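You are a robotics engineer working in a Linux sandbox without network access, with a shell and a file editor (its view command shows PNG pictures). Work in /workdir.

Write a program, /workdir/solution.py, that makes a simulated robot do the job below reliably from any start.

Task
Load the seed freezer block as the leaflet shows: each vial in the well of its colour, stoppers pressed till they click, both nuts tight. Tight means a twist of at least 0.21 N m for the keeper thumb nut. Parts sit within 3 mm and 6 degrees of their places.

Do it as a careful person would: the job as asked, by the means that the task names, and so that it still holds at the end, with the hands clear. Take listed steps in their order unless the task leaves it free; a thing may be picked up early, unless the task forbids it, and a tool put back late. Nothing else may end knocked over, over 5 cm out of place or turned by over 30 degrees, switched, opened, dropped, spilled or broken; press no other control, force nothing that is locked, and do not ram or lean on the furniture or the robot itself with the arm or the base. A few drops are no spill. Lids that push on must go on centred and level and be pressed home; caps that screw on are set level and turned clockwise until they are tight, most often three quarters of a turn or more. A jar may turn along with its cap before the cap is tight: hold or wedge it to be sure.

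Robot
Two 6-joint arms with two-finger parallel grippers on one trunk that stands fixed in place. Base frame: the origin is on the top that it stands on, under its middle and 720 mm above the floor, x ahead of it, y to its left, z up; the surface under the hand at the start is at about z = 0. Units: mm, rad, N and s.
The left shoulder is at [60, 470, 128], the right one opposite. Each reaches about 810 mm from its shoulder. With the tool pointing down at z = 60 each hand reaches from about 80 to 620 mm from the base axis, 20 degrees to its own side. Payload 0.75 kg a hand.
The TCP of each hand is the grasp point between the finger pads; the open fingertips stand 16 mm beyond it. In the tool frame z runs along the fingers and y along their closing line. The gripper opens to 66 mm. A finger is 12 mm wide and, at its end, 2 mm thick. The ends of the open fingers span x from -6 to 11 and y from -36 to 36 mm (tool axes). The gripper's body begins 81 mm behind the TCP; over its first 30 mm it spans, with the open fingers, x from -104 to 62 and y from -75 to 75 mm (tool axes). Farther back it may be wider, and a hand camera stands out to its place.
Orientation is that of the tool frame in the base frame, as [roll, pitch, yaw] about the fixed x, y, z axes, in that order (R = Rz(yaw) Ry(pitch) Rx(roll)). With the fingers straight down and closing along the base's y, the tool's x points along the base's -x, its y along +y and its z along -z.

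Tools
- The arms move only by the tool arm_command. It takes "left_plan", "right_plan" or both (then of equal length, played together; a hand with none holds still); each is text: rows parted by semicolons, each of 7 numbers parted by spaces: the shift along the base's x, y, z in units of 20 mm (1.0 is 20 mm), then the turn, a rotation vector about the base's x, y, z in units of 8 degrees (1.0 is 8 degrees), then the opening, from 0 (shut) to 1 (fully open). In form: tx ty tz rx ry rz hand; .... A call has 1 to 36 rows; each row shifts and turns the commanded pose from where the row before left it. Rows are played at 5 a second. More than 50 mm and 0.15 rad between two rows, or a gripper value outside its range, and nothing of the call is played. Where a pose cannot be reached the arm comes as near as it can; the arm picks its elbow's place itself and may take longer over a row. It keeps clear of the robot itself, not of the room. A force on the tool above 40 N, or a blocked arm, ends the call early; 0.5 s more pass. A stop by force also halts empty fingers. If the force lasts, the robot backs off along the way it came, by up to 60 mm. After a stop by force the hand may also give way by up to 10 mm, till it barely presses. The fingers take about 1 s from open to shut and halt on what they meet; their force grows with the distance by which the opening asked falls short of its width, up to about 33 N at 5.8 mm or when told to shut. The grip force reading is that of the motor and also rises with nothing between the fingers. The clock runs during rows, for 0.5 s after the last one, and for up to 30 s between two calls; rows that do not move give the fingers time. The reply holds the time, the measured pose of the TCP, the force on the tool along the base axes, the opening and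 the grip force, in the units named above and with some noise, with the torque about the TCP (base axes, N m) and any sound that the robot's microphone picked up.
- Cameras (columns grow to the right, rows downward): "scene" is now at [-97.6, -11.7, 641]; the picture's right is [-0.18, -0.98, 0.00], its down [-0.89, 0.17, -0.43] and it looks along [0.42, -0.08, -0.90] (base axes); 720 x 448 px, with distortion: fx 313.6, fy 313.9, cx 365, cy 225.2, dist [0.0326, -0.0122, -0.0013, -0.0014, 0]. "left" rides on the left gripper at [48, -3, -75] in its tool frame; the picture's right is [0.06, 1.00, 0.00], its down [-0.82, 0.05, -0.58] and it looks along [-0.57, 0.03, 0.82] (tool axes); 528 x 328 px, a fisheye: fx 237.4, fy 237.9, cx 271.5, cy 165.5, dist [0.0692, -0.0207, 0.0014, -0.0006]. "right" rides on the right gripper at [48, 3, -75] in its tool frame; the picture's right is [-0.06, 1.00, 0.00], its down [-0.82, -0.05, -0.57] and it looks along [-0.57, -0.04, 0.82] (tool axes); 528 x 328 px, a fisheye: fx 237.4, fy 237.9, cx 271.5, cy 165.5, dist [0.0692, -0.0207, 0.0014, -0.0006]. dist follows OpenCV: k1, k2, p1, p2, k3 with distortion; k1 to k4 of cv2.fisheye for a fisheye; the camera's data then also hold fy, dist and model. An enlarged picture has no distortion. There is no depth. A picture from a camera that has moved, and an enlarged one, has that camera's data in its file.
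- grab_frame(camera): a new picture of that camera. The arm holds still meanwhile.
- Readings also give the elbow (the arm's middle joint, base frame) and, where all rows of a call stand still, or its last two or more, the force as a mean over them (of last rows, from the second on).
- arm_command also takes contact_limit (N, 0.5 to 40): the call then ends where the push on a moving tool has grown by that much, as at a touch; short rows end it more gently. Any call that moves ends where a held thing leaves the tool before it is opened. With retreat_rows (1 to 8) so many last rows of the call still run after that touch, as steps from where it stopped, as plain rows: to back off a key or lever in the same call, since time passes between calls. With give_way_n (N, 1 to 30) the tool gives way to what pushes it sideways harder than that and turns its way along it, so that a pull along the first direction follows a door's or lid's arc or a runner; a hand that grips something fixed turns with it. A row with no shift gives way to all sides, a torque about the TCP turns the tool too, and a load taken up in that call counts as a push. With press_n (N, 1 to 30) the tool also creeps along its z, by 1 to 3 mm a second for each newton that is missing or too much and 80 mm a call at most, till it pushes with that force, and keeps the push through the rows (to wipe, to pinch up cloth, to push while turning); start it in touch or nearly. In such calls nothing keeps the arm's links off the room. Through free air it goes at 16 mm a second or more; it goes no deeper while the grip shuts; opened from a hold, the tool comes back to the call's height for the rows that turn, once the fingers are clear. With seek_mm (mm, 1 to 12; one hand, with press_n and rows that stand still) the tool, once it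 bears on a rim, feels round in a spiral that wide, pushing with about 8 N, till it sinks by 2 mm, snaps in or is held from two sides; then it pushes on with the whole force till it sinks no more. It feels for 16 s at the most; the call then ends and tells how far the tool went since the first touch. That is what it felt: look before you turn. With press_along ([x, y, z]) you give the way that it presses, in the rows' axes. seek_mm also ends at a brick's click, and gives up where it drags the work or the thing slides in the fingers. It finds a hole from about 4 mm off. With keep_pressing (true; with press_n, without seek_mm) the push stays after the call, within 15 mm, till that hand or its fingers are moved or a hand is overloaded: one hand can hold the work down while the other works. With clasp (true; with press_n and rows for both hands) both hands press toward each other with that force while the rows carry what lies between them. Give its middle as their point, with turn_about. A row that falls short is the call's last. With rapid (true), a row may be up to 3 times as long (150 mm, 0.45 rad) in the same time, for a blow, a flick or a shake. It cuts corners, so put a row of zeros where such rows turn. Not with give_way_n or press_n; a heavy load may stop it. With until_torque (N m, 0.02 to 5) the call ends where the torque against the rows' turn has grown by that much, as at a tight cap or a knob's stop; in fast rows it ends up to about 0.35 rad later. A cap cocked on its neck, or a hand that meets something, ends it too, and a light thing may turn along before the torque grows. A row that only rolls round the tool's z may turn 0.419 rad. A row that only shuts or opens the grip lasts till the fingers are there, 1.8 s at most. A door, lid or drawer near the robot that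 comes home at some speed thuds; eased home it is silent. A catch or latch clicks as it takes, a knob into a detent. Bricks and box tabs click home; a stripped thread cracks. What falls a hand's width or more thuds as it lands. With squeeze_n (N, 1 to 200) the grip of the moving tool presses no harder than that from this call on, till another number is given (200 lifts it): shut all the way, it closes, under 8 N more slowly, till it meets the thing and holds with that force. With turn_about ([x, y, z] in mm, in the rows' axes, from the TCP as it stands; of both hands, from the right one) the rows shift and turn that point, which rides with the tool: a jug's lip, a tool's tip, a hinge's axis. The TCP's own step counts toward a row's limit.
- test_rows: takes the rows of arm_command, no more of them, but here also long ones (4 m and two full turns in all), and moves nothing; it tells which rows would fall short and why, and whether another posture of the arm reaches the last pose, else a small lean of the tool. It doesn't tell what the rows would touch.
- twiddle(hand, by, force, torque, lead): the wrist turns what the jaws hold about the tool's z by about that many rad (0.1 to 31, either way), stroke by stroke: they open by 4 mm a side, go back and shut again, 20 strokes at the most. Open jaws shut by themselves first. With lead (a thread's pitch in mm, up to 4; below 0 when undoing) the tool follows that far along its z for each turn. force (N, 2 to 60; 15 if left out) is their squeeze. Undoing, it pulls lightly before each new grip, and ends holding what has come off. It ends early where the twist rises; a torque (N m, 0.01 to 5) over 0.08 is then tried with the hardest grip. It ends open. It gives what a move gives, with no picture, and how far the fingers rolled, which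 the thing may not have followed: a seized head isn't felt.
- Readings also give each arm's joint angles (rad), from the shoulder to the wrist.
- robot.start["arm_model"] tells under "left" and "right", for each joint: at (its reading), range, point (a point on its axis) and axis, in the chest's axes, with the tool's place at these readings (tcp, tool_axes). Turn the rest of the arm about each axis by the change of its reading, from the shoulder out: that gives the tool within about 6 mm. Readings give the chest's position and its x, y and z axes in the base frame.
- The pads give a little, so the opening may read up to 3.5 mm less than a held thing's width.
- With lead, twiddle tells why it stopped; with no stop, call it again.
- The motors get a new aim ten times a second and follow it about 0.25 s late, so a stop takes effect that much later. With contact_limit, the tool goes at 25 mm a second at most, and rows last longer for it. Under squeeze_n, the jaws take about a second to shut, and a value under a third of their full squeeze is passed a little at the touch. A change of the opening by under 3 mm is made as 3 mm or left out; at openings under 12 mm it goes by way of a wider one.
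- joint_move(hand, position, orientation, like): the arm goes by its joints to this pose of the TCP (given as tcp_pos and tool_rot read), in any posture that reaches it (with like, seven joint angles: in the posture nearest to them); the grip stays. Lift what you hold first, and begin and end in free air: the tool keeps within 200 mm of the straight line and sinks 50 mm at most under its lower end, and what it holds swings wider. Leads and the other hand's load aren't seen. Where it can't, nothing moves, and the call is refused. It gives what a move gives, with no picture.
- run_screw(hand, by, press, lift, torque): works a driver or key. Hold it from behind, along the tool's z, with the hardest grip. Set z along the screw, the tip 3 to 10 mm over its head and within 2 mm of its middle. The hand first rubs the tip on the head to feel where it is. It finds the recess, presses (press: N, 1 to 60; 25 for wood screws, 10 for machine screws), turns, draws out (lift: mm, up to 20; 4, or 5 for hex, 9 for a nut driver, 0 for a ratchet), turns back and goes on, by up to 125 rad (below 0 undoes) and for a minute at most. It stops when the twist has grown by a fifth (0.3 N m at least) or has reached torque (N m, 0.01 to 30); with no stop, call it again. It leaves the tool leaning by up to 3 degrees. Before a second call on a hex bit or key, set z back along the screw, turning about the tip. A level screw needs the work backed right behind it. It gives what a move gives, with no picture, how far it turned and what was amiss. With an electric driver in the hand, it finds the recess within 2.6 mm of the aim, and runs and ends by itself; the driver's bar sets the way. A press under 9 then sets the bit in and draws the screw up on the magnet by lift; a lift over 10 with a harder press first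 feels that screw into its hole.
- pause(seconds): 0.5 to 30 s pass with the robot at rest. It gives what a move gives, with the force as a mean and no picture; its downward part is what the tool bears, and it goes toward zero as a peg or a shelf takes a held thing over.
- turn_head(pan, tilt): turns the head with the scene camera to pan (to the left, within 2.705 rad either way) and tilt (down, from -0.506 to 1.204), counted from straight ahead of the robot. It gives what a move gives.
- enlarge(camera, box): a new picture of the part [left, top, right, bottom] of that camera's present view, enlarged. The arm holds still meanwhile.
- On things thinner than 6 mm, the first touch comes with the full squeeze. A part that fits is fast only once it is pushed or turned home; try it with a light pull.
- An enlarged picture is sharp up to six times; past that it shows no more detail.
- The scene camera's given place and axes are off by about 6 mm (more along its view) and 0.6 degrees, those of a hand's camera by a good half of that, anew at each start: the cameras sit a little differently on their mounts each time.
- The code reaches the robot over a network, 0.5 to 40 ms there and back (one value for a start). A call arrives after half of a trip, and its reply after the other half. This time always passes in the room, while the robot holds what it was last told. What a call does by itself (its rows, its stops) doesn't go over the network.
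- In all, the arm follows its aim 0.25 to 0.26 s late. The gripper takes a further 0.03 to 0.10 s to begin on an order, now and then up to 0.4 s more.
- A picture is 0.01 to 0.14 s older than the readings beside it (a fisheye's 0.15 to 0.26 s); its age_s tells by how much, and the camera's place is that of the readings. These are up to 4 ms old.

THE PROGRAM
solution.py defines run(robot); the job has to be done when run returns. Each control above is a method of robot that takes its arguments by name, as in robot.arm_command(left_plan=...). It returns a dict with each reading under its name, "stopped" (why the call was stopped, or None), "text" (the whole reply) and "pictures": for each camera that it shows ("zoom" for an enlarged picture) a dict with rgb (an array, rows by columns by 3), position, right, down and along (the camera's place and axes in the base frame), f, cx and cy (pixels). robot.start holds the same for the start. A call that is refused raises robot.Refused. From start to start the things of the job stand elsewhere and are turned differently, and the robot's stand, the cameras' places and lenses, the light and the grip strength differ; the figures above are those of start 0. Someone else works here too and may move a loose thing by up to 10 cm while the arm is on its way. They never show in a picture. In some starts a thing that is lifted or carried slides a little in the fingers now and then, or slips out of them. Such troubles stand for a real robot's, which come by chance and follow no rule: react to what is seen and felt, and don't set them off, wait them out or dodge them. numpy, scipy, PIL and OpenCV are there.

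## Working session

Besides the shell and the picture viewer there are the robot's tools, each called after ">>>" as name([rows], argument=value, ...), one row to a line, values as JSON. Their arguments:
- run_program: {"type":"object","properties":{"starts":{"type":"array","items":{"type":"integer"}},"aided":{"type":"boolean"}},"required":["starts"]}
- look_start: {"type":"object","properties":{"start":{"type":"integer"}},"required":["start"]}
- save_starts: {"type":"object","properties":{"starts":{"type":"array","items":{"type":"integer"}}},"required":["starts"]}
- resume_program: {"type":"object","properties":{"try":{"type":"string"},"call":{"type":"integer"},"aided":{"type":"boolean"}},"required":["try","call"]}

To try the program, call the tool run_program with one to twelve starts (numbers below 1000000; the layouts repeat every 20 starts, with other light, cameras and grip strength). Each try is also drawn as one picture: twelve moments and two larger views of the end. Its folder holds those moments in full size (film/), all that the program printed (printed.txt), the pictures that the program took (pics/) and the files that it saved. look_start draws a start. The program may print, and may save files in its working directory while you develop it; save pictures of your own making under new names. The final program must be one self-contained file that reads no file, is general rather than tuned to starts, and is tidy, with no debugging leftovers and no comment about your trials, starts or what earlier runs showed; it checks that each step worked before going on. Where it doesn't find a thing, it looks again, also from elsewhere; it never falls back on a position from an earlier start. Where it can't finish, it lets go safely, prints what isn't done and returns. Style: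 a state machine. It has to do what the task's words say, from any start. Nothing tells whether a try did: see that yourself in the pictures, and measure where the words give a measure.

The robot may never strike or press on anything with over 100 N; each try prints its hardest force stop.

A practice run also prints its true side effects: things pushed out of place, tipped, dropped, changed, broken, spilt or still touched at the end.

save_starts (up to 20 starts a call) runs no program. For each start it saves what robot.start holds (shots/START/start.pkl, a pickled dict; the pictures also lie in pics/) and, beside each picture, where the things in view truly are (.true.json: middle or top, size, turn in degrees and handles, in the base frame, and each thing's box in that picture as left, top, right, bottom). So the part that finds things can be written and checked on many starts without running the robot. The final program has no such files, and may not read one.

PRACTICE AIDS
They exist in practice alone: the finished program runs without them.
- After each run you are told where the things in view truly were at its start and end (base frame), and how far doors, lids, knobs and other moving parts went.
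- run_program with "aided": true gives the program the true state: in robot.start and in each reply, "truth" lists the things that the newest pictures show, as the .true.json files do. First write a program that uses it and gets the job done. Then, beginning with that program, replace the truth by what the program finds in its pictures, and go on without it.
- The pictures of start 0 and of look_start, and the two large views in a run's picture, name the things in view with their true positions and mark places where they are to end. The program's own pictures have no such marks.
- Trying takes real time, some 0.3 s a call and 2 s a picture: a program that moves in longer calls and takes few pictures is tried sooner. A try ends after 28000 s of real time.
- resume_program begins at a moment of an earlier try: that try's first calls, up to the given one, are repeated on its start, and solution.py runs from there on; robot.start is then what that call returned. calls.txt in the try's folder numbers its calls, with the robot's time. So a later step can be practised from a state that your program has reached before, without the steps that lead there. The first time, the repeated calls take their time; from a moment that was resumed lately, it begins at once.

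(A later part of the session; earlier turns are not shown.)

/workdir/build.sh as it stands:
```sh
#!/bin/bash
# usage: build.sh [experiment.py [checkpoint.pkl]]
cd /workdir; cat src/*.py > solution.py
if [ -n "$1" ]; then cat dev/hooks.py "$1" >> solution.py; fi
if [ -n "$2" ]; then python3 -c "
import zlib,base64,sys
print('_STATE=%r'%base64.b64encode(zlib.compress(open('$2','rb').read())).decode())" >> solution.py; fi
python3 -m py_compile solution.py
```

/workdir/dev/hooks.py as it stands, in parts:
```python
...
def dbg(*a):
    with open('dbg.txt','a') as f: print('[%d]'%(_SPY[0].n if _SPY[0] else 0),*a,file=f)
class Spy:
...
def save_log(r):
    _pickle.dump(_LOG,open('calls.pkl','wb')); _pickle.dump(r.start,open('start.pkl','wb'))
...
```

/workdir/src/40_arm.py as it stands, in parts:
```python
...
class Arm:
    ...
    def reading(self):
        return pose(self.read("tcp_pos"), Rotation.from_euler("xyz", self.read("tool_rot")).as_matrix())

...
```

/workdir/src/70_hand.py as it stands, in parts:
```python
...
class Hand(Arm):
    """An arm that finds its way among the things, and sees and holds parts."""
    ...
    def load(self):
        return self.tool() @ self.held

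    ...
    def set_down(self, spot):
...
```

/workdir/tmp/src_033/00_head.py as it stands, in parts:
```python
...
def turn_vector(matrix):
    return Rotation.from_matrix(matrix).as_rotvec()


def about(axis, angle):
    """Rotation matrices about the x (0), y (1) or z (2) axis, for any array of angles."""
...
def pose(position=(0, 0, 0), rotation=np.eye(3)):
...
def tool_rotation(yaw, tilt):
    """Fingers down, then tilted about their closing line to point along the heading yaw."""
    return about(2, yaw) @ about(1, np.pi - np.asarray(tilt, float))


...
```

View /workdir/runs/037_start50/film.png

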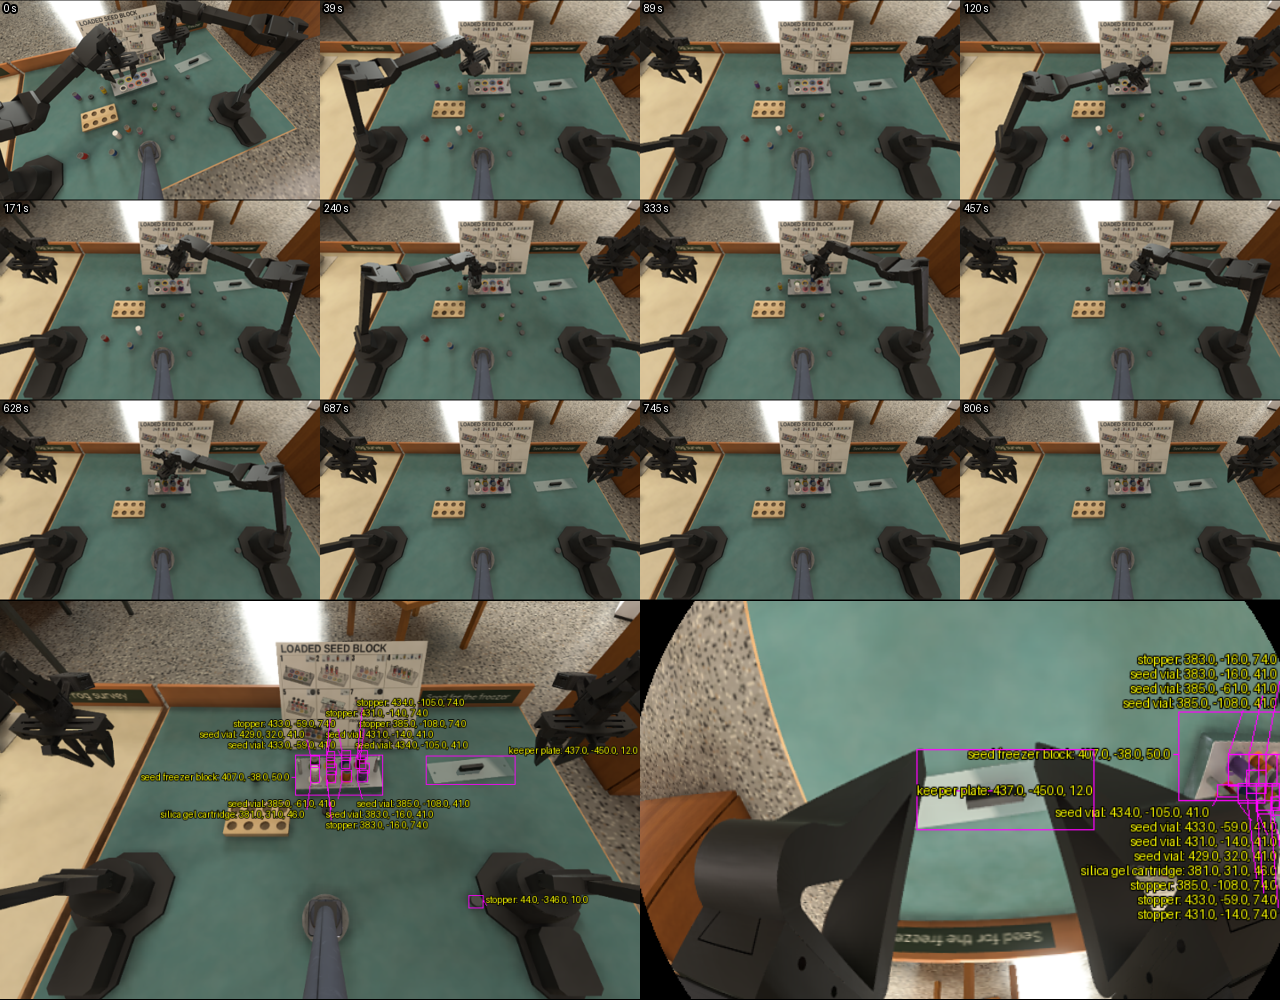

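```bash
cd /workdir && python3 - <<'E'
import pickle,numpy as np,re
np.set_printoptions(precision=2,suppress=True,linewidth=200)
L=pickle.load(open('runs/037_start50/calls.pkl','rb'))
for n,name,k,r in L:
    if n in (487,503,521,537,553,554,570,586) :
        print(n,[l for l in r['text'].split('\n') if 'reach' in l or 'stopp' in l]); 
print(L[486][3].keys())
E
awk '/== choose the purple vial.s stopper/{f=1} f' runs/037_start52/dbg.txt | head -90 | cut -c1-230
```

```text
487 ["right hand out of reach, approached as far as the arm can: row 3 (row 3: the arm would meet the robot's body; short by 5.0 mm and 0.0 rad)"]
503 ["right hand out of reach, approached as far as the arm can: row 5 (row 5: the arm would meet the robot's body; short by 11.0 mm and 0.0 rad)"]
521 ["right hand out of reach, approached as far as the arm can: row 1 (row 1: the arm would meet the robot's body; short by 7.0 mm and 0.0 rad)", "stopped in row 1 (right hand): the arm was blocked (arm near the robot's body); the commanded pose is now the measured one"]
537 ["right hand out of reach, approached as far as the arm can: row 3 (row 3: the arm would meet the robot's body; short by 6.0 mm and 0.0 rad)"]
553 ["right hand out of reach, approached as far as the arm can: row 6 (row 6: the arm would meet the robot's body; short by 3.0 mm and 0.0 rad)", "stopped in row 6 (right hand): the arm was blocked (arm near the robot's body); the commanded pose is now the measured one"]
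554 ["right hand out of reach, approached as far as the arm can: row 1 (row 1: the arm would meet the robot's body; short by 4.0 mm and 0.0 rad)"]
570 ["right hand out of reach, approached as far as the arm can: row 4 (row 4: the arm would meet the robot's body; short by 9.0 mm and 0.0 rad)"]
586 ["right hand out of reach, approached as far as the arm can: row 3 (row 3: the arm would meet the robot's body; short by 11.0 mm and 0.0 rad)"]
dict_keys(['stopped', 'text', 't', 'left_tcp_pos', 'left_tool_rot', 'left_wrist_force', 'left_torque', 'left_grip_width', 'left_grip_force', 'left_joint angles', 'left_elbow', 'right_tcp_pos', 'right_tool_rot', 'right_wrist_force', 'right_torque', 'right_grip_width', 'right_grip_force', 'right_joint angles', 'right_elbow', 'right hand out of reach, approached as far as the arm can', "right joints allow a turn about the tool's z of", 'chest position', 'chest axes', 'head pan, tilt', 'truth'])
[288] == choose the purple vial's stopper t=388 cpu 25 real 505
[290]   plan left 3.1 tilt 0.15 [520.96 148.42   9.51] 
[290] == approach the purple vial's stopper t=396 cpu 26 real 510
[292]   scan 11 -> 11  
[292] == grasp the purple vial's stopper t=401 cpu 26 real 514
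[294]   find stopper off [7.15 0.39 5.53 0.  ] at [528.11 148.81   5.54] 0.81 143 truth [508. -78.  10.] 0 
[295]   find stopper off [ 0.01 -0.11  0.17  0.  ] at [528.12 148.69   5.72] 0.79 139 truth [508. -78.  10.] 0 
[300]   settled [ 0.25  0.55 -0.21] q [-0.64  0.98  0.83  0.12  1.22 -0.8 ]
[301]   find stopper off [ 1.05  0.3  -2.09  0.  ] at [529.17 149.     3.62] 0.82 135 truth [508. -78.  10.] 0 
[304]   load stopper chg [-0.35 -0.17  2.2   0.37  1.37] grip pt [ 4.09 -0.26 10.84] lean 1.1 z 127.9 0.90 149 w 26.4
[304] == carry the purple vial's stopper t=412 cpu 26 real 526
[306]   load stopper chg [ 0.56 -0.04 -0.39 -0.45 -1.18] grip pt [ 3.89 -0.19 11.27] lean 1.2 z 123.4 0.83 138 w 26.4
[306] == insert the purple vial's stopper t=415 cpu 26 real 530
[308]   block left 4 [ 1.48  0.16 -0.65 -0.05 -0.21 -0.25] 0.95 302
[309]   load stopper chg [-0.07 -0.02  0.05  0.08  0.11] grip pt [ 3.92 -0.22 11.21] lean 0.5 z 89.2 0.84 141 w 26.4
[314]   settled [ 1.27 -1.28  1.23] q [-0.9   0.82  0.89  0.03  1.26 -0.15]
[315]   push -0.5 3 miss [ 1.8  -1.44  6.94] load [409.98  39.94  75.48] F [1.3, -0.6, 11.8] tq -0.08 q6 -0.15 
[316]   push -1.5 4 miss [ 1.3  -0.94  7.94] load [409.38  40.48  74.99] F [5.7, -6.7, 13.6] tq -0.02 q6 -0.15 
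[317]   push -3.5 4 miss [-0.6  -1.15  6.56] load [407.33  40.22  73.11] F [1.3, -1.2, 16.1] tq -0.01 q6 -0.15 
[318]   push -4.0 4 miss [-0.8  -1.45  8.76] load [407.11  39.86  72.82] F [2.7, -3.5, 21.7] tq 0.10 q6 -0.15 
[320]   block left 4 [-0.22 -0.14  0.45  0.01 -0.23  0.05] 0.94 284
[321]   load stopper chg [ 2.22  0.26  2.68  0.22 -5.09] grip pt [ 2.53 -0.02  8.78] lean 4.3 z 84.9 0.85 148 w 25.8
[326]   settled [0.09 0.12 1.36] q [-0.89  0.89  0.76  0.02  1.41 -0.14]
[327]   push -0.5 3 miss [ 0.35 -0.21  5.57] load [407.98  41.64  75.23] F [9.8, -13.0, 15.8] tq -0.00 q6 -0.15 
[328]   push -1.5 3 miss [ 0.25 -0.12  7.07] load [407.95  41.64  75.22] F [6.2, -7.8, 16.0] tq -0.03 q6 -0.15 
[329]   push -3.5 4 miss [-0.06  0.18  7.46] load [407.73  41.9   75.11] F [-7.8, 8.8, 11.2] tq 0.01 q6 -0.16 
[330]   push -4.0 4 miss [ 0.24 -0.03  9.76] load [408.03  41.7   74.91] F [5.9, -7.9, 20.8] tq -0.03 q6 -0.16 
[332]   block left 4 [ 0.17  0.37  0.48  0.06 -0.28 -0.01] 0.94 264
[333]   load stopper chg [ 1.01 -0.2   0.79 -0.19 -2.49] grip pt [ 2.07 -0.17  8.04] lean 2.4 z 84.0 0.77 134 w 25.6
[338]   settled [ 0.26 -0.59  1.63] q [-0.89  0.94  0.66  0.01  1.5  -0.16]
[339]   push -0.5 4 miss [-0.27  0.36  5.22] load [407.57  40.37  74.88] F [11.4, -13.7, 16.0] tq 0.01 q6 -0.16 
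[340]   push -1.5 3 miss [-0.37  0.66  6.62] load [407.51  40.64  74.77] F [8.5, -11.5, 18.1] tq 0.02 q6 -0.16 
[341]   push -3.5 3 miss [0.13 0.06 7.22] load [408.    40.04  74.87] F [-6.4, 7.4, 12.5] tq -0.00 q6 -0.16 
[342]   push -4.0 4 miss [ 0.43 -0.34  9.13] load [408.37  39.47  74.27] F [9.2, -12.2, 24.0] tq 0.02 q6 -0.16 
[344]   block left 4 [-0.36 -0.48  0.55 -0.01 -0.09  0.  ] 0.94 255
[345]   load stopper chg [0.22 0.14 1.58 0.24 1.07] grip pt [ 1.54 -0.09  6.48] lean 1.7 z 86.0 0.85 148 w 25.6
[350]   settled [0.27 0.16 0.83] q [-0.89  0.91  0.73  0.01  1.45 -0.16]
[351]   push -0.5 3 miss [ 0.43 -1.29  5.63] load [408.26  42.28  75.55] F [12.0, -14.9, 17.0] tq -0.02 q6 -0.16 
[352]   push -1.5 3 miss [-0.47 -0.69  7.13] load [407.37  42.9   75.54] F [0.7, 0.3, 12.9] tq 0.00 q6 -0.16 
[353]   push -3.5 4 miss [-0.17 -0.99  7.53] load [407.66  42.61  75.45] F [2.8, -5.6, 17.1] tq 0.05 q6 -0.16 
[354]   push -4.0 5 miss [-0.46 -1.59  9.03] load [407.47  41.86  74.44] F [7.4, -12.7, 22.4] tq 0.04 q6 -0.16 
[356]   block left 4 [ 0.55  0.03  0.15 -0.05 -0.21 -0.01] 0.93 250
[357]   load stopper chg [-0.09 -0.13  1.03 -0.49 -0.36] grip pt [ 1.67 -0.1   5.44] lean 0.6 z 86.5 0.86 149 w 25.6
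[362]   settled [ 1.29 -1.53  2.59] q [-0.89  0.93  0.68  0.02  1.47 -0.16]
[363]   push -0.5 4 miss [ 1.22 -0.93  8.3 ] load [410.74  40.24  77.66] F [4.4, -4.9, 3.9] tq -0.00 q6 -0.16 
[364]   push -1.5 4 miss [ 1.02 -1.52  7.99] load [410.63  39.62  75.85] F [4.4, -4.5, 15.4] tq -0.02 q6 -0.16 
[365]   push -3.5 4 miss [ 0.22 -0.93  7.4 ] load [409.72  40.27  74.77] F [1.7, -4.1, 19.5] tq 0.02 q6 -0.16 
[366]   push -4.0 4 miss [ 0.73 -1.82  8.6 ] load [410.32  39.24  73.46] F [-4.2, 2.9, 17.8] tq 0.02 q6 -0.15 
[368]   block left 4 [ 0.13  0.28  0.14 -0.09 -0.12 -0.1 ] 0.92 241
[369]   load stopper chg [ 0.87 -0.05  1.18  0.5  -1.99] grip pt [ 1.23 -0.27  4.28] lean 1.5 z 82.9 0.82 142 w 25.6
[372]   settled [ 0.1   0.49 -0.52] q [-0.89  0.96  0.65  0.01  1.52 -0.14]
[373]   push -0.5 3 miss [ 0.61 -1.95  5.48] load [406.92  39.33  74.93] F [14.4, -15.0, 14.1] tq -0.02 q6 -0.14 
[374]   push -1.5 3 miss [ 0.62 -1.95  6.87] load [407.    39.26  74.82] F [3.0, -4.8, 14.4] tq -0.02 q6 -0.15 
[375]   push -3.5 4 miss [ 0.22 -1.36  6.87] load [406.55  39.9   74.32] F [11.4, -14.3, 21.8] tq -0.00 q6 -0.15 
[376]   push -4.0 4 miss [ 0.92 -1.06  9.18] load [407.28  40.09  74.12] F [11.4, -11.4, 23.3] tq 0.00 q6 -0.14 
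[378]   block left 4 [ 0.27  0.75 -0.05  0.29 -0.24  0.09] 0.94 248
[379]   load stopper chg [ 0.21 -0.08  0.47  0.03 -1.15] grip pt [ 1.31 -0.36  3.81] lean 1.2 z 85.2 0.84 145 w 25.6
[384]   settled [ 1.09 -1.27  0.14] q [-0.89  0.98  0.61  0.01  1.54 -0.14]
[385]   push -0.5 3 miss [ 1.79 -1.67  6.16] load [409.95  39.32  75.43] F [11.4, -13.8, 17.0] tq -0.01 q6 -0.14 
[386]   push -1.5 4 miss [ 1.39 -1.47  7.56] load [409.62  39.51  75.32] F [13.8, -15.4, 18.6] tq -0.08 q6 -0.14 
[387]   push -3.5 4 miss [ 0.49 -0.78  7.46] load [408.75  40.18  74.72] F [11.3, -13.9, 21.3] tq 0.03 q6 -0.14 
[388]   push -4.0 4 miss [-0.1  -0.18  9.86] load [408.15  40.78  74.62] F [-11.7, 15.2, 11.9] tq 0.01 q6 -0.14 
[390]   block left 4 [-0.52 -0.87  0.25  0.22 -0.13 -0.08] 0.94 249
[391]   load stopper chg [-0.03  0.02 -0.21 -0.77  0.52] grip pt [ 1.21 -0.14  4.02] lean 1.1 z 85.3 0.80 138 w 25.6
[393]   settled [-0.36  0.14 -0.12] q [-0.9   0.97  0.63  0.02  1.54 -0.15]
[394]   push -0.5 3 miss [-0.6  -0.46  4.79] load [406.98  41.    74.46] F [-1.8, 0.5, 11.0] tq 0.01 q6 -0.15 
[395]   push -1.5 3 miss [-0.6   0.04  6.38] load [406.93  41.59  74.56] F [-14.7, 16.9, 3.4] tq 0.02 q6 -0.15 
[396]   push -3.5 3 miss [-0.2  -0.75  6.69] load [407.37  40.7   74.36] F [-13.3, 13.6, 10.6] tq 0.02 q6 -0.15 
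[397]   push -4.0 4 miss [-0.6   0.04  8.98] load [407.06  41.42  74.15] F [-10.7, 12.4, 11.4] tq 0.06 q6 -0.15 
[399]   block left 4 [-0.1   0.03  0.36  0.16 -0.12  0.09] 0.93 233
[400]   load stopper chg [-0.47 -0.08  0.62  0.26  1.37] grip pt [ 1.34 -0.28  3.4 ] lean 1.9 z 85.6 0.82 142 w 25.6
[403]   settled [-0.09  0.52  0.16] q [-0.89  0.96  0.65  0.02  1.51 -0.15]
[404]   push -0.5 3 miss [ 0.48 -0.66  5.86] load [410.27  38.16  75.65] F [-1.9, 1.2, 9.2] tq 0.02 q6 -0.14 
[405]   push -1.5 3 miss [ 0.67 -0.86  7.26] load [410.52  38.01  75.54] F [-0.8, 1.3, 11.9] tq -0.03 q6 -0.14 
[406]   push -3.5 4 miss [ 1.48 -1.35  7.57] load [411.29  37.43  75.35] F [4.7, -6.3, 18.8] tq -0.02 q6 -0.14 
[407]   push -4.0 5 miss [ 1.27 -1.55  9.96] load [411.11  37.25  75.25] F [-11.8, 15.0, 11.2] tq 0.00 q6 -0.14 
[409]   block left 4 [ 0.95  1.09  1.27  0.01 -0.   -0.11] 0.93 249
[410]   load stopper chg [ 0.02  0.03 -0.1  -0.16  0.45] grip pt [ 1.21 -0.21  3.51] lean 0.8 z 87.8 0.80 139 w 25.6
[415]   settled [-1.1  -0.25  0.48] q [-0.9   0.93  0.7   0.02  1.48 -0.15]
[416]   push -0.5 3 miss [ 0.42 -1.06  3.87] load [407.05  42.03  74.63] F [-4.8, 4.2, 8.2] tq 0.07 q6 -0.15 
[417]   push -1.5 3 miss [ 0.93 -1.55  5.37] load [407.62  41.47  74.62] F [11.4, -16.2, 17.8] tq 0.04 q6 -0.15 
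[418]   push -3.5 3 miss [0.43 0.24 5.88] load [407.03  43.34  74.63] F [-6.4, 7.4, 11.1] tq 0.07 q6 -0.14 
[419]   push -4.0 4 miss [ 1.13 -0.95  8.17] load [407.82  42.07  74.42] F [6.3, -8.1, 20.2] tq -0.01 q6 -0.14 
[421]   block left 4 [-1.07 -1.08  0.18  0.08 -0.27  0.17] 0.93 252
[422]   load stopper chg [-0.44 -0.02  0.13 -0.22  1.51] grip pt [ 1.28 -0.17  3.38] lean 1.5 z 88.5 0.84 143 w 25.6
[427]   settled [-0.53 -0.58  3.55] q [-0.89  0.9   0.74  0.02  1.44 -0.14]
[428]   push -0.5 4 miss [ 3.01 -1.67  7.82] load [413.55  42.5   77.19] F [12.4, -13.3, 17.1] tq 0.06 q6 -0.14 
[429]   push -1.5 4 miss [ 3.81 -1.36  8.61] load [414.51  42.77  76.47] F [12.6, -13.2, 19.8] tq 0.03 q6 -0.14 
[430]   push -3.5 4 miss [ 3.61 -1.27  8.91] load [414.29  42.87  76.27] F [-9.0, 13.8, 10.7] tq -0.04 q6 -0.13 
[431]   push -4.0 5 miss [ 3.72 -1.96 10.81] load [414.49  42.12  75.66] F [8.2, -9.2, 22.2] tq -0.03 q6 -0.13 
```

View /workdir/runs/037_start52/film.png

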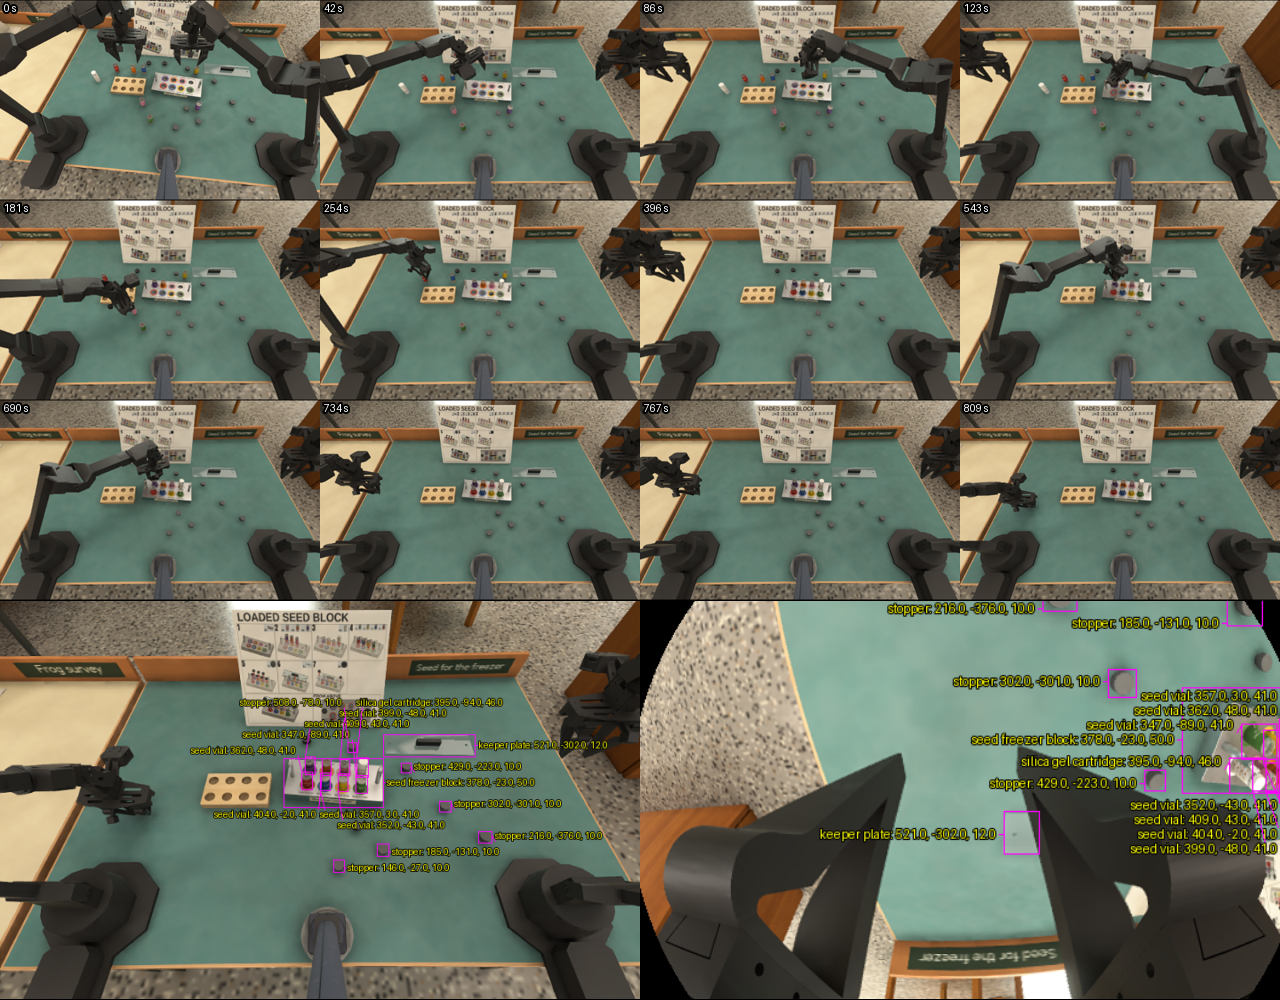

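```bash
cd /workdir && grep -n "TROUBLE\|STOPPED\|== \|plan\|scan" runs/037_start52/dbg.txt | awk -F'[][]' '$2>430' | cut -c1-250 | head -60; grep "scan" runs/037_start52/dbg.txt | head -20 | cut -c1-250; ls runs/037_start52/v_029* runs/037_start52/v_030*
```

```text
303:[441] TROUBLE the stopper doesn't go in
304:[441] == recover the purple vial's stopper t=550 cpu 30 real 750
305:[455]   scan 10 -> 9  GONE nut[533. 149.]
306:[455] == carry the purple vial's stopper t=560 cpu 33 real 766
308:[457] == insert the purple vial's stopper t=567 cpu 33 real 773
393:[591] TROUBLE the stopper doesn't go in
394:[591] == recover the purple vial's stopper t=702 cpu 37 real 986
395:[604]   scan 9 -> 9  
397:[608] STOPPED arm_command stopped in row 3 (left hand): the force on the tool passed its limit at 53 N (the readings are from after the stop); the commanded pose is now the measured one
399:[608] TROUBLE the left arm was stopped by a force
400:[608] == recover the purple vial's stopper t=719 cpu 40 real 1012
401:[620]   scan 9 -> 9  
403:[624] STOPPED arm_command stopped in row 5 (left hand): the force on the tool passed its limit at 54 N (the readings are from after the stop); the commanded pose is now the measured one
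405:[624] TROUBLE the left arm was stopped by a force
406:[624] == recover the purple vial's stopper t=730 cpu 43 real 1032
407:[636]   scan 9 -> 9  
409:[640] STOPPED arm_command stopped in row 4 (left hand): the force on the tool passed its limit at 49 N (the readings are from after the stop); the commanded pose is now the measured one
411:[640] TROUBLE the left arm was stopped by a force
412:[640] == recover the purple vial's stopper t=741 cpu 46 real 1052
413:[652]   scan 9 -> 9  
415:[656] STOPPED arm_command stopped in row 3 (left hand): the force on the tool passed its limit at 55 N (the readings are from after the stop); the commanded pose is now the measured one
417:[656] TROUBLE the left arm was stopped by a force
418:[656] == recover the purple vial's stopper t=752 cpu 48 real 1073
419:[668]   scan 9 -> 9  
421:[672] STOPPED arm_command stopped in row 4 (left hand): the force on the tool passed its limit at 51 N (the readings are from after the stop); the commanded pose is now the measured one
423:[672] TROUBLE the left arm was stopped by a force
424:[672] == recover the purple vial's stopper t=764 cpu 52 real 1092
425:[684]   scan 9 -> 9  
427:[688] STOPPED arm_command stopped in row 4 (left hand): the force on the tool passed its limit at 51 N (the readings are from after the stop); the commanded pose is now the measured one
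429:[688] TROUBLE the left arm was stopped by a force
430:[688] == recover the purple vial's stopper t=776 cpu 55 real 1114
431:[700]   scan 9 -> 9  
433:[704] STOPPED arm_command stopped in row 3 (left hand): the force on the tool passed its limit at 60 N (the readings are from after the stop); the commanded pose is now the measured one
435:[704] TROUBLE the left arm was stopped by a force
436:[704] == recover the purple vial's stopper t=787 cpu 58 real 1135
437:[716]   scan 9 -> 9  
439:[720] STOPPED arm_command stopped in row 5 (left hand): the force on the tool passed its limit at 49 N (the readings are from after the stop); the commanded pose is now the measured one
441:[720] TROUBLE the left arm was stopped by a force
442:[720] == give_up the purple vial's stopper t=798 cpu 61 real 1156
444:[725] STOPPED arm_command stopped in row 3 (left hand): the force on the tool passed its limit at 54 N (the readings are from after the stop); the commanded pose is now the measured one
[13]   scan 0 -> 18 {'plate': 1, 'vial': 7, 'cartridge': 1, 'stopper': 7, 'nut': 2} 
[49]   scan 0 -> 19 {'plate': 1, 'vial': 7, 'cartridge': 1, 'stopper': 8, 'nut': 2} 
[51]   scan 19 -> 19  
[80]   scan 18 -> 18  
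[109]   scan 17 -> 17  
[136]   scan 16 -> 16  
[168]   scan 15 -> 15  
[209]   scan 14 -> 14  
[237]   scan 13 -> 13  
[262]   scan 12 -> 12  
[292]   scan 11 -> 11  
[455]   scan 10 -> 9  GONE nut[533. 149.]
[604]   scan 9 -> 9  
[620]   scan 9 -> 9  
[636]   scan 9 -> 9  
[652]   scan 9 -> 9  
[668]   scan 9 -> 9  
[684]   scan 9 -> 9  
[700]   scan 9 -> 9  
[716]   scan 9 -> 9  
runs/037_start52/v_0292_scan.pkl
runs/037_start52/v_0294_find.pkl
runs/037_start52/v_0295_find.pkl
runs/037_start52/v_0301_find.pkl
runs/037_start52/v_0304_load.pkl
runs/037_start52/v_0306_load.pkl
runs/037_start52/v_0308_block.pkl
runs/037_start52/v_0309_load.pkl
```

```bash
cd /workdir && cat dev/show.py; cat dev/lib.py | head -40; cat dev/t5.py; cat dev/sv.py
```

```text
exec(open('/workdir/dev/lib.py').read())
def loadview(f):
    d=pickle.load(open(f,'rb'))
    if 'jpg' in d: d['rgb']=cv2.imdecode(d['jpg'],1); d['covered']=cv2.imdecode(d['covered'],0)
    v=object.__new__(HandView if 'solids' in d else View); v.tool,v.width=d.get('tool'),d.get('width'); v.solids=[object.__new__(Solid) for s in d.get('solids',[])]; [o.__dict__.update(s) for o,s in zip(v.solids,d.get('solids',[]))]; v.rgb=d['rgb'].astype(np.float32); v.f=d['f']; v.centre=d['centre']; v.camera=d['camera']; v.covered=d['covered']; v.size=np.array(v.rgb.shape[1::-1]); return v,d
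def overlay(f,size=400):
    v,d=loadview(f); k=size/v.size[0]; img=cv2.resize(d['rgb'],None,fx=k,fy=k,interpolation=cv2.INTER_AREA if k<1 else cv2.INTER_CUBIC)
    img=(255*(img/255.)**.7).astype(np.uint8)
    cs,_=cv2.findContours(cv2.resize(v.covered,img.shape[1::-1],interpolation=cv2.INTER_NEAREST),cv2.RETR_LIST,cv2.CHAIN_APPROX_SIMPLE); cv2.drawContours(img,cs,-1,(255,255,0),1)
    if 'fit' in d:
        o={**OUTLINES,'rings':rings_outline,'stud':stud_outline}.get(d['kind'],block_outline); rows,px,n=outline_in_view(v,o,d['fit']); P=carry(d['fit'],rows[:,:3]); sh=v.shows(P); off,st=find_edges(v,px,n,rows[:,6:],1.5); ok=(st>.035)&(np.abs(off)<2); draw(v,P[sh&ok],img,(0,255,0),k); draw(v,P[sh&~ok],img,(255,0,0),k)
    for P in d.get('marks',[]): draw(v,P,img,(0,255,255),k)
    cv2.putText(img,f.split('/')[-1][2:-4],(3,14),0,.45,(255,255,255),1)
    return img
if __name__=='__main__':
    size,cols=int(sys.argv[1]),int(sys.argv[2])
    save('a',sheet([overlay(f,size) for f in sys.argv[3:]],cols))
import sys,pickle,glob,json
exec(''.join(open(f).read() for f in sorted(glob.glob('/workdir/src/*.py'))))
np.set_printoptions(precision=2, suppress=True, linewidth=190)
class R: pass
def load(run):
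    r=R(); r.start=pickle.load(open(run+'/start.pkl','rb')); return r,pickle.load(open(run+'/calls.pkl','rb'))
def picture(path):
    p=json.load(open(path.replace('.png','.json'))); p['rgb']=cv2.imread(path)[...,::-1].copy(); return p
def draw(view,pts,img,col=(255,0,0),k=1):
    for u in view.pixels(pts): cv2.circle(img,tuple(int(x) for x in ((u+.5)*k-.5)*16),8,col,-1,cv2.LINE_AA,4)
def save(name,img): cv2.imwrite('/workdir/tmp/'+name+'.png',np.clip(img,0,255).astype(np.uint8)[...,::-1])
def sheet(imgs,cols):
    h=max(i.shape[0] for i in imgs); w=max(i.shape[1] for i in imgs); rows=(len(imgs)+cols-1)//cols
    S=np.zeros((h*rows,w*cols,3),np.uint8)
    for n,i in enumerate(imgs): S[n//cols*h:n//cols*h+i.shape[0],n%cols*w:n%cols*w+i.shape[1]]=np.clip(i,0,255)
    return S
exec(open('/workdir/dev/sv.py').read())
import time
def alltruth(n,d):
    T={}
    for L in [d['truths'][0],d['start']['truth']]+[json.load(open(f)) for f in glob.glob('/workdir/shots/%d/pics/*.true.json'%(n%20))]:
        for t in (L if isinstance(L,list) else L['things']):
            if 'centre' in t: T[(t['name'],tuple(t['centre']))]=t
    return list(T.values())
def world_of(n):
    v,d=survey_view(n); r=R(); r.start=d['start']; arms=[Arm(r,s) for s in('left','right')]; w=World(arms)
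    s=Scan(v,w); B=s.block(); f=locate(v,rings_outline,B,8,[10,10,10,.03,.03,.05])
    T=alltruth(n,d); t=[t for t in T if 'block' in t['name']][0]; B=flat_pose(*t['centre'][:2],np.radians(t['yaw']))
    v.camera=B@inverse(f.pose)@v.camera; w.places['block']=B
    s=Scan(v,w); w.table=s.table(); w.places['rack']=s.rack(); w.places['leaflet']=s.leaflet(); w.places={k:p for k,p in w.places.items() if p is not None}
    w.update(s); return v,arms,w,T,f,s
if __name__=='__main__':
  ims=[]
  for n in [int(a) for a in sys.argv[1:]] or sorted(surveys()):
    t0=time.time(); v,arms,w,T,f,s=world_of(n)
    cnt={k:sum(p.kind==k for p in w.loose) for k in HEIGHTS}; miss=[]; errs=[]
    for t in T:
        k=[k for k in HEIGHTS if k in t['name']]
        if not k: continue
        e=min([np.linalg.norm(p.pose[:2,3]-t['centre'][:2]) for p in w.loose if p.kind==k[0]]+[99])
        if e>8: miss.append((k[0],t['centre'][:2]))
        else: errs.append(e)
    print(n,'%.1fs'%(time.time()-t0),'blk %.2f'%f.share,[(w.places[k][:2,3].round(),round(np.degrees(yaw_of(w.places[k])),1)) for k in list(w.places)[1:]],list(cnt.values()),'err %.1f'%max(errs),'miss',miss)
    im=np.clip(v.rgb*1.2,0,255).astype(np.uint8)
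    for so in w.solids():
        cv2.polylines(im,[cv2.convexHull(v.pixels(so.hull()).astype(np.int32))],True,(255,0,255),2)
    for p in w.loose: cv2.putText(im,(p.colour or p.kind)[:3],tuple(int(x) for x in v.pixels(p.middle)+[20,0]),0,1,(255,255,0),2)
    ims.append(cv2.resize(im[100:1150,250:1850],None,fx=.5,fy=.5,interpolation=cv2.INTER_AREA))
    pickle.dump((w.table,w.places,[(p.kind,p.pose,p.colour) for p in w.loose]),open('/workdir/tmp/world_%d.pkl'%n,'wb'))
  save('a',sheet(ims[:6],2))
exec(open('/workdir/dev/lib.py').read())
def surveys():
    return {int(f.split('start')[1].split('/')[0]):f for f in sorted(glob.glob('/workdir/runs/02[123]_start*/survey.pkl'))}
def survey_view(n):
    d=pickle.load(open(surveys()[n],'rb')); m=mosaic(d['full'],d['tiles']); return View(m,camera_pose(m)),d
def topview(v,z,step=2.,x=(-100,820),y=(-720,720)):
    X,Y=np.meshgrid(np.arange(x[1],x[0],-step),np.arange(y[1],y[0],-step),indexing='ij')
    return v.colours(np.stack([X,Y,0*X+z],-1))
```

```bash
cd /workdir && python3 dev/show.py 420 3 runs/037_start52/v_0292_scan.pkl runs/037_start52/v_0294_find.pkl runs/037_start52/v_0301_find.pkl runs/037_start52/v_0304_load.pkl runs/037_start52/v_0049_scan.pkl runs/037_start52/v_0013_scan.pkl; sed -n 395,399p runs/037_start52/dbg.txt | cut -c1-250; python3 - <<'E'
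import pickle
d=pickle.load(open('/workdir/runs/037_start52/v_0292_scan.pkl','rb'))
for k,P,c in d['world'][1]: print(k,P[:3,3].round(1),c)
E
```

```text
[604]   scan 9 -> 9  
[606]   load stopper chg [-1.02 -0.1   0.87 -0.33  1.62] grip pt [-0.88  0.   -3.92] lean 2.1 z 124.2 0.88 141 w 24.1
[608] STOPPED arm_command stopped in row 3 (left hand): the force on the tool passed its limit at 53 N (the readings are from after the stop); the commanded pose is now the measured one
[608]   push -1.5 4 miss [-1.07 -0.56  9.6 ] load [292.92 467.45   7.1 ] F [-5.4, 0.2, 8.1] tq -0.01 q6 -0.02 
[608] TROUBLE the left arm was stopped by a force
plate [ 5.206e+02 -3.041e+02 -1.000e-01] None
stopper [144.6 -27.7   0.2] None
stopper [ 183.9 -132.4    0. ] None
stopper [ 2.465e+02 -7.530e+01  1.000e-01] None
nut [ 5.334e+02  1.494e+02 -1.000e-01] None
nut [ 5.392e+02  5.410e+01 -1.000e-01] None
stopper [ 2.144e+02 -3.777e+02  1.000e-01] None
stopper [ 3.006e+02 -3.024e+02  1.000e-01] None
stopper [ 4.275e+02 -2.240e+02  1.000e-01] None
stopper [ 5.066e+02 -7.910e+01  2.000e-01] None
stopper [521.  148.4   0. ] None
```

View /workdir/tmp/a.png

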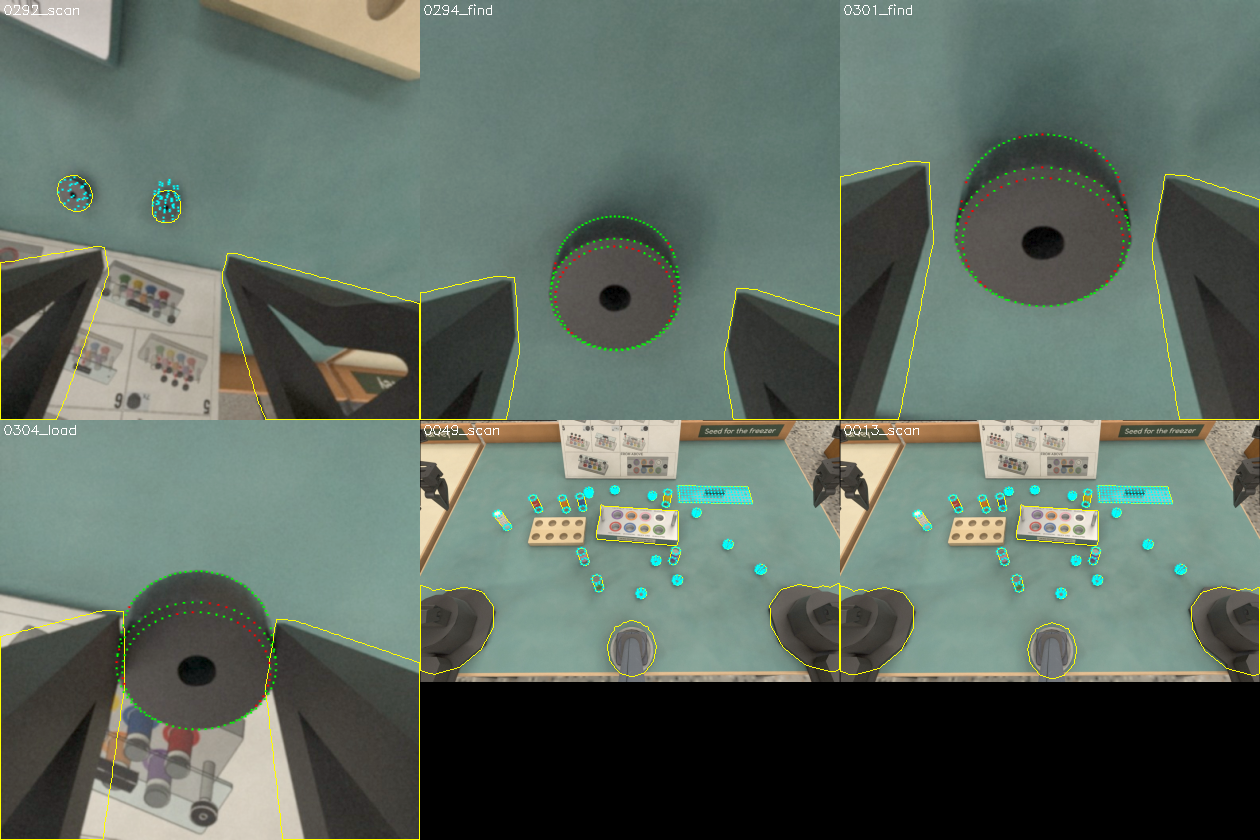

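```bash
cd /workdir && cp -r src tmp/src_037
cat > dev/e_keep.py <<'E'
def run(robot):
    robot=Spy(robot)
    h=Hand(robot,'right'); sh=h.kin.shoulder*[1,1,0]
    def test(T):
        rows=[]; last=h.reading()
        for t in T:
            st=np.r_[(t[:3,3]-last[:3,3])/20,np.degrees(turn_vector(t[:3,:3]@last[:3,:3].T))/8,h.opening/66]; rows.append(' '.join('%.5f'%v for v in st)); last=t
        return robot.test_rows(right_plan='; '.join(rows))
    first=True
    for heading in (1.7,0.0):
      for z in (18,50,95,110):
        for tilt in (0,-0.3,-0.62,-0.9):
          for roll,w in ((0,37),(0,66),(1.57,37),(3.0,37)) if z==18 else ((0,37),):
            h.opening=w; R_=tool_rotation(heading,tilt)@about(2,roll)
            rs=np.r_[200,160,np.arange(150,90,-2.)]
            T=[pose(sh+about(2,heading)@[200,0,160],R_)]+[pose(sh+about(2,heading)@[r,0,z],R_) for r in rs]
            try: r=test(T)
            except robot.Refused as e: dbg('refused',e); continue
            dbg(heading,z,tilt,roll,w,'|',r['text'][:400].replace('\n',' | '))
    save_log(robot)
E
./build.sh dev/e_keep.py
```

```text
(no output)
```

>>> run_program(starts=[50], aided=true)

```text
start 50: the program ran to its end; ended at 1 s after 56 calls; force stops 0; side effects: none; picture: runs/038_start50/film.png
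truly, at the start (base frame, mm): seed freezer block middle [407.0, -38.0, 50.0], turned 92.0 degrees; seed vial middle [91.0, 269.0, 31.0], turned 168.0 degrees; seed vial middle [57.0, 147.0, 31.0], turned 114.0 degrees; seed vial middle [402.0, 135.0, 31.0], turned -46.0 degrees; seed vial middle [201.0, -96.0, 31.0], turned -33.0 degrees; seed vial middle [414.0, 273.0, 31.0], turned 60.0 degrees; seed vial middle [139.0, 63.0, 31.0], turned 17.0 degrees; seed vial middle [107.0, 12.0, 31.0], turned 147.0 degrees; silica gel cartridge middle [127.0, 114.0, 36.0], turned 46.0 degrees; keeper plate middle [437.0, -450.0, 12.0], turned 97.0 degrees; stopper middle [44.0, -346.0, 10.0], turned 4.0 degrees; stopper middle [283.0, -171.0, 10.0], turned 82.0 degrees; stopper middle [126.0, -196.0, 10.0], turned 82.0 degrees; stopper middle [28.0, -123.0, 10.0], turned -13.0 degrees; stopper middle [333.0, -356.0, 10.0], turned -59.0 degrees; stopper middle [171.0, -189.0, 10.0], turned -11.0 degrees
truly, at the end (base frame, mm): seed freezer block middle [407.0, -38.0, 50.0], turned 92.0 degrees; seed vial middle [91.0, 269.0, 31.0], turned 168.0 degrees; seed vial middle [57.0, 147.0, 31.0], turned 114.0 degrees; seed vial middle [402.0, 135.0, 31.0], turned -46.0 degrees; seed vial middle [201.0, -96.0, 31.0], turned -33.0 degrees; seed vial middle [414.0, 273.0, 31.0], turned 60.0 degrees; seed vial middle [139.0, 63.0, 31.0], turned 17.0 degrees; seed vial middle [107.0, 12.0, 31.0], turned 147.0 degrees; silica gel cartridge middle [127.0, 114.0, 36.0], turned 46.0 degrees; keeper plate middle [437.0, -450.0, 12.0], turned 97.0 degrees; stopper middle [44.0, -346.0, 10.0], turned 4.0 degrees; stopper middle [283.0, -171.0, 10.0], turned 82.0 degrees; stopper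 middle [126.0, -196.0, 10.0], turned 82.0 degrees; stopper middle [28.0, -123.0, 10.0], turned -13.0 degrees; stopper middle [333.0, -356.0, 10.0], turned -59.0 degrees; stopper middle [171.0, -189.0, 10.0], turned -11.0 degrees
```

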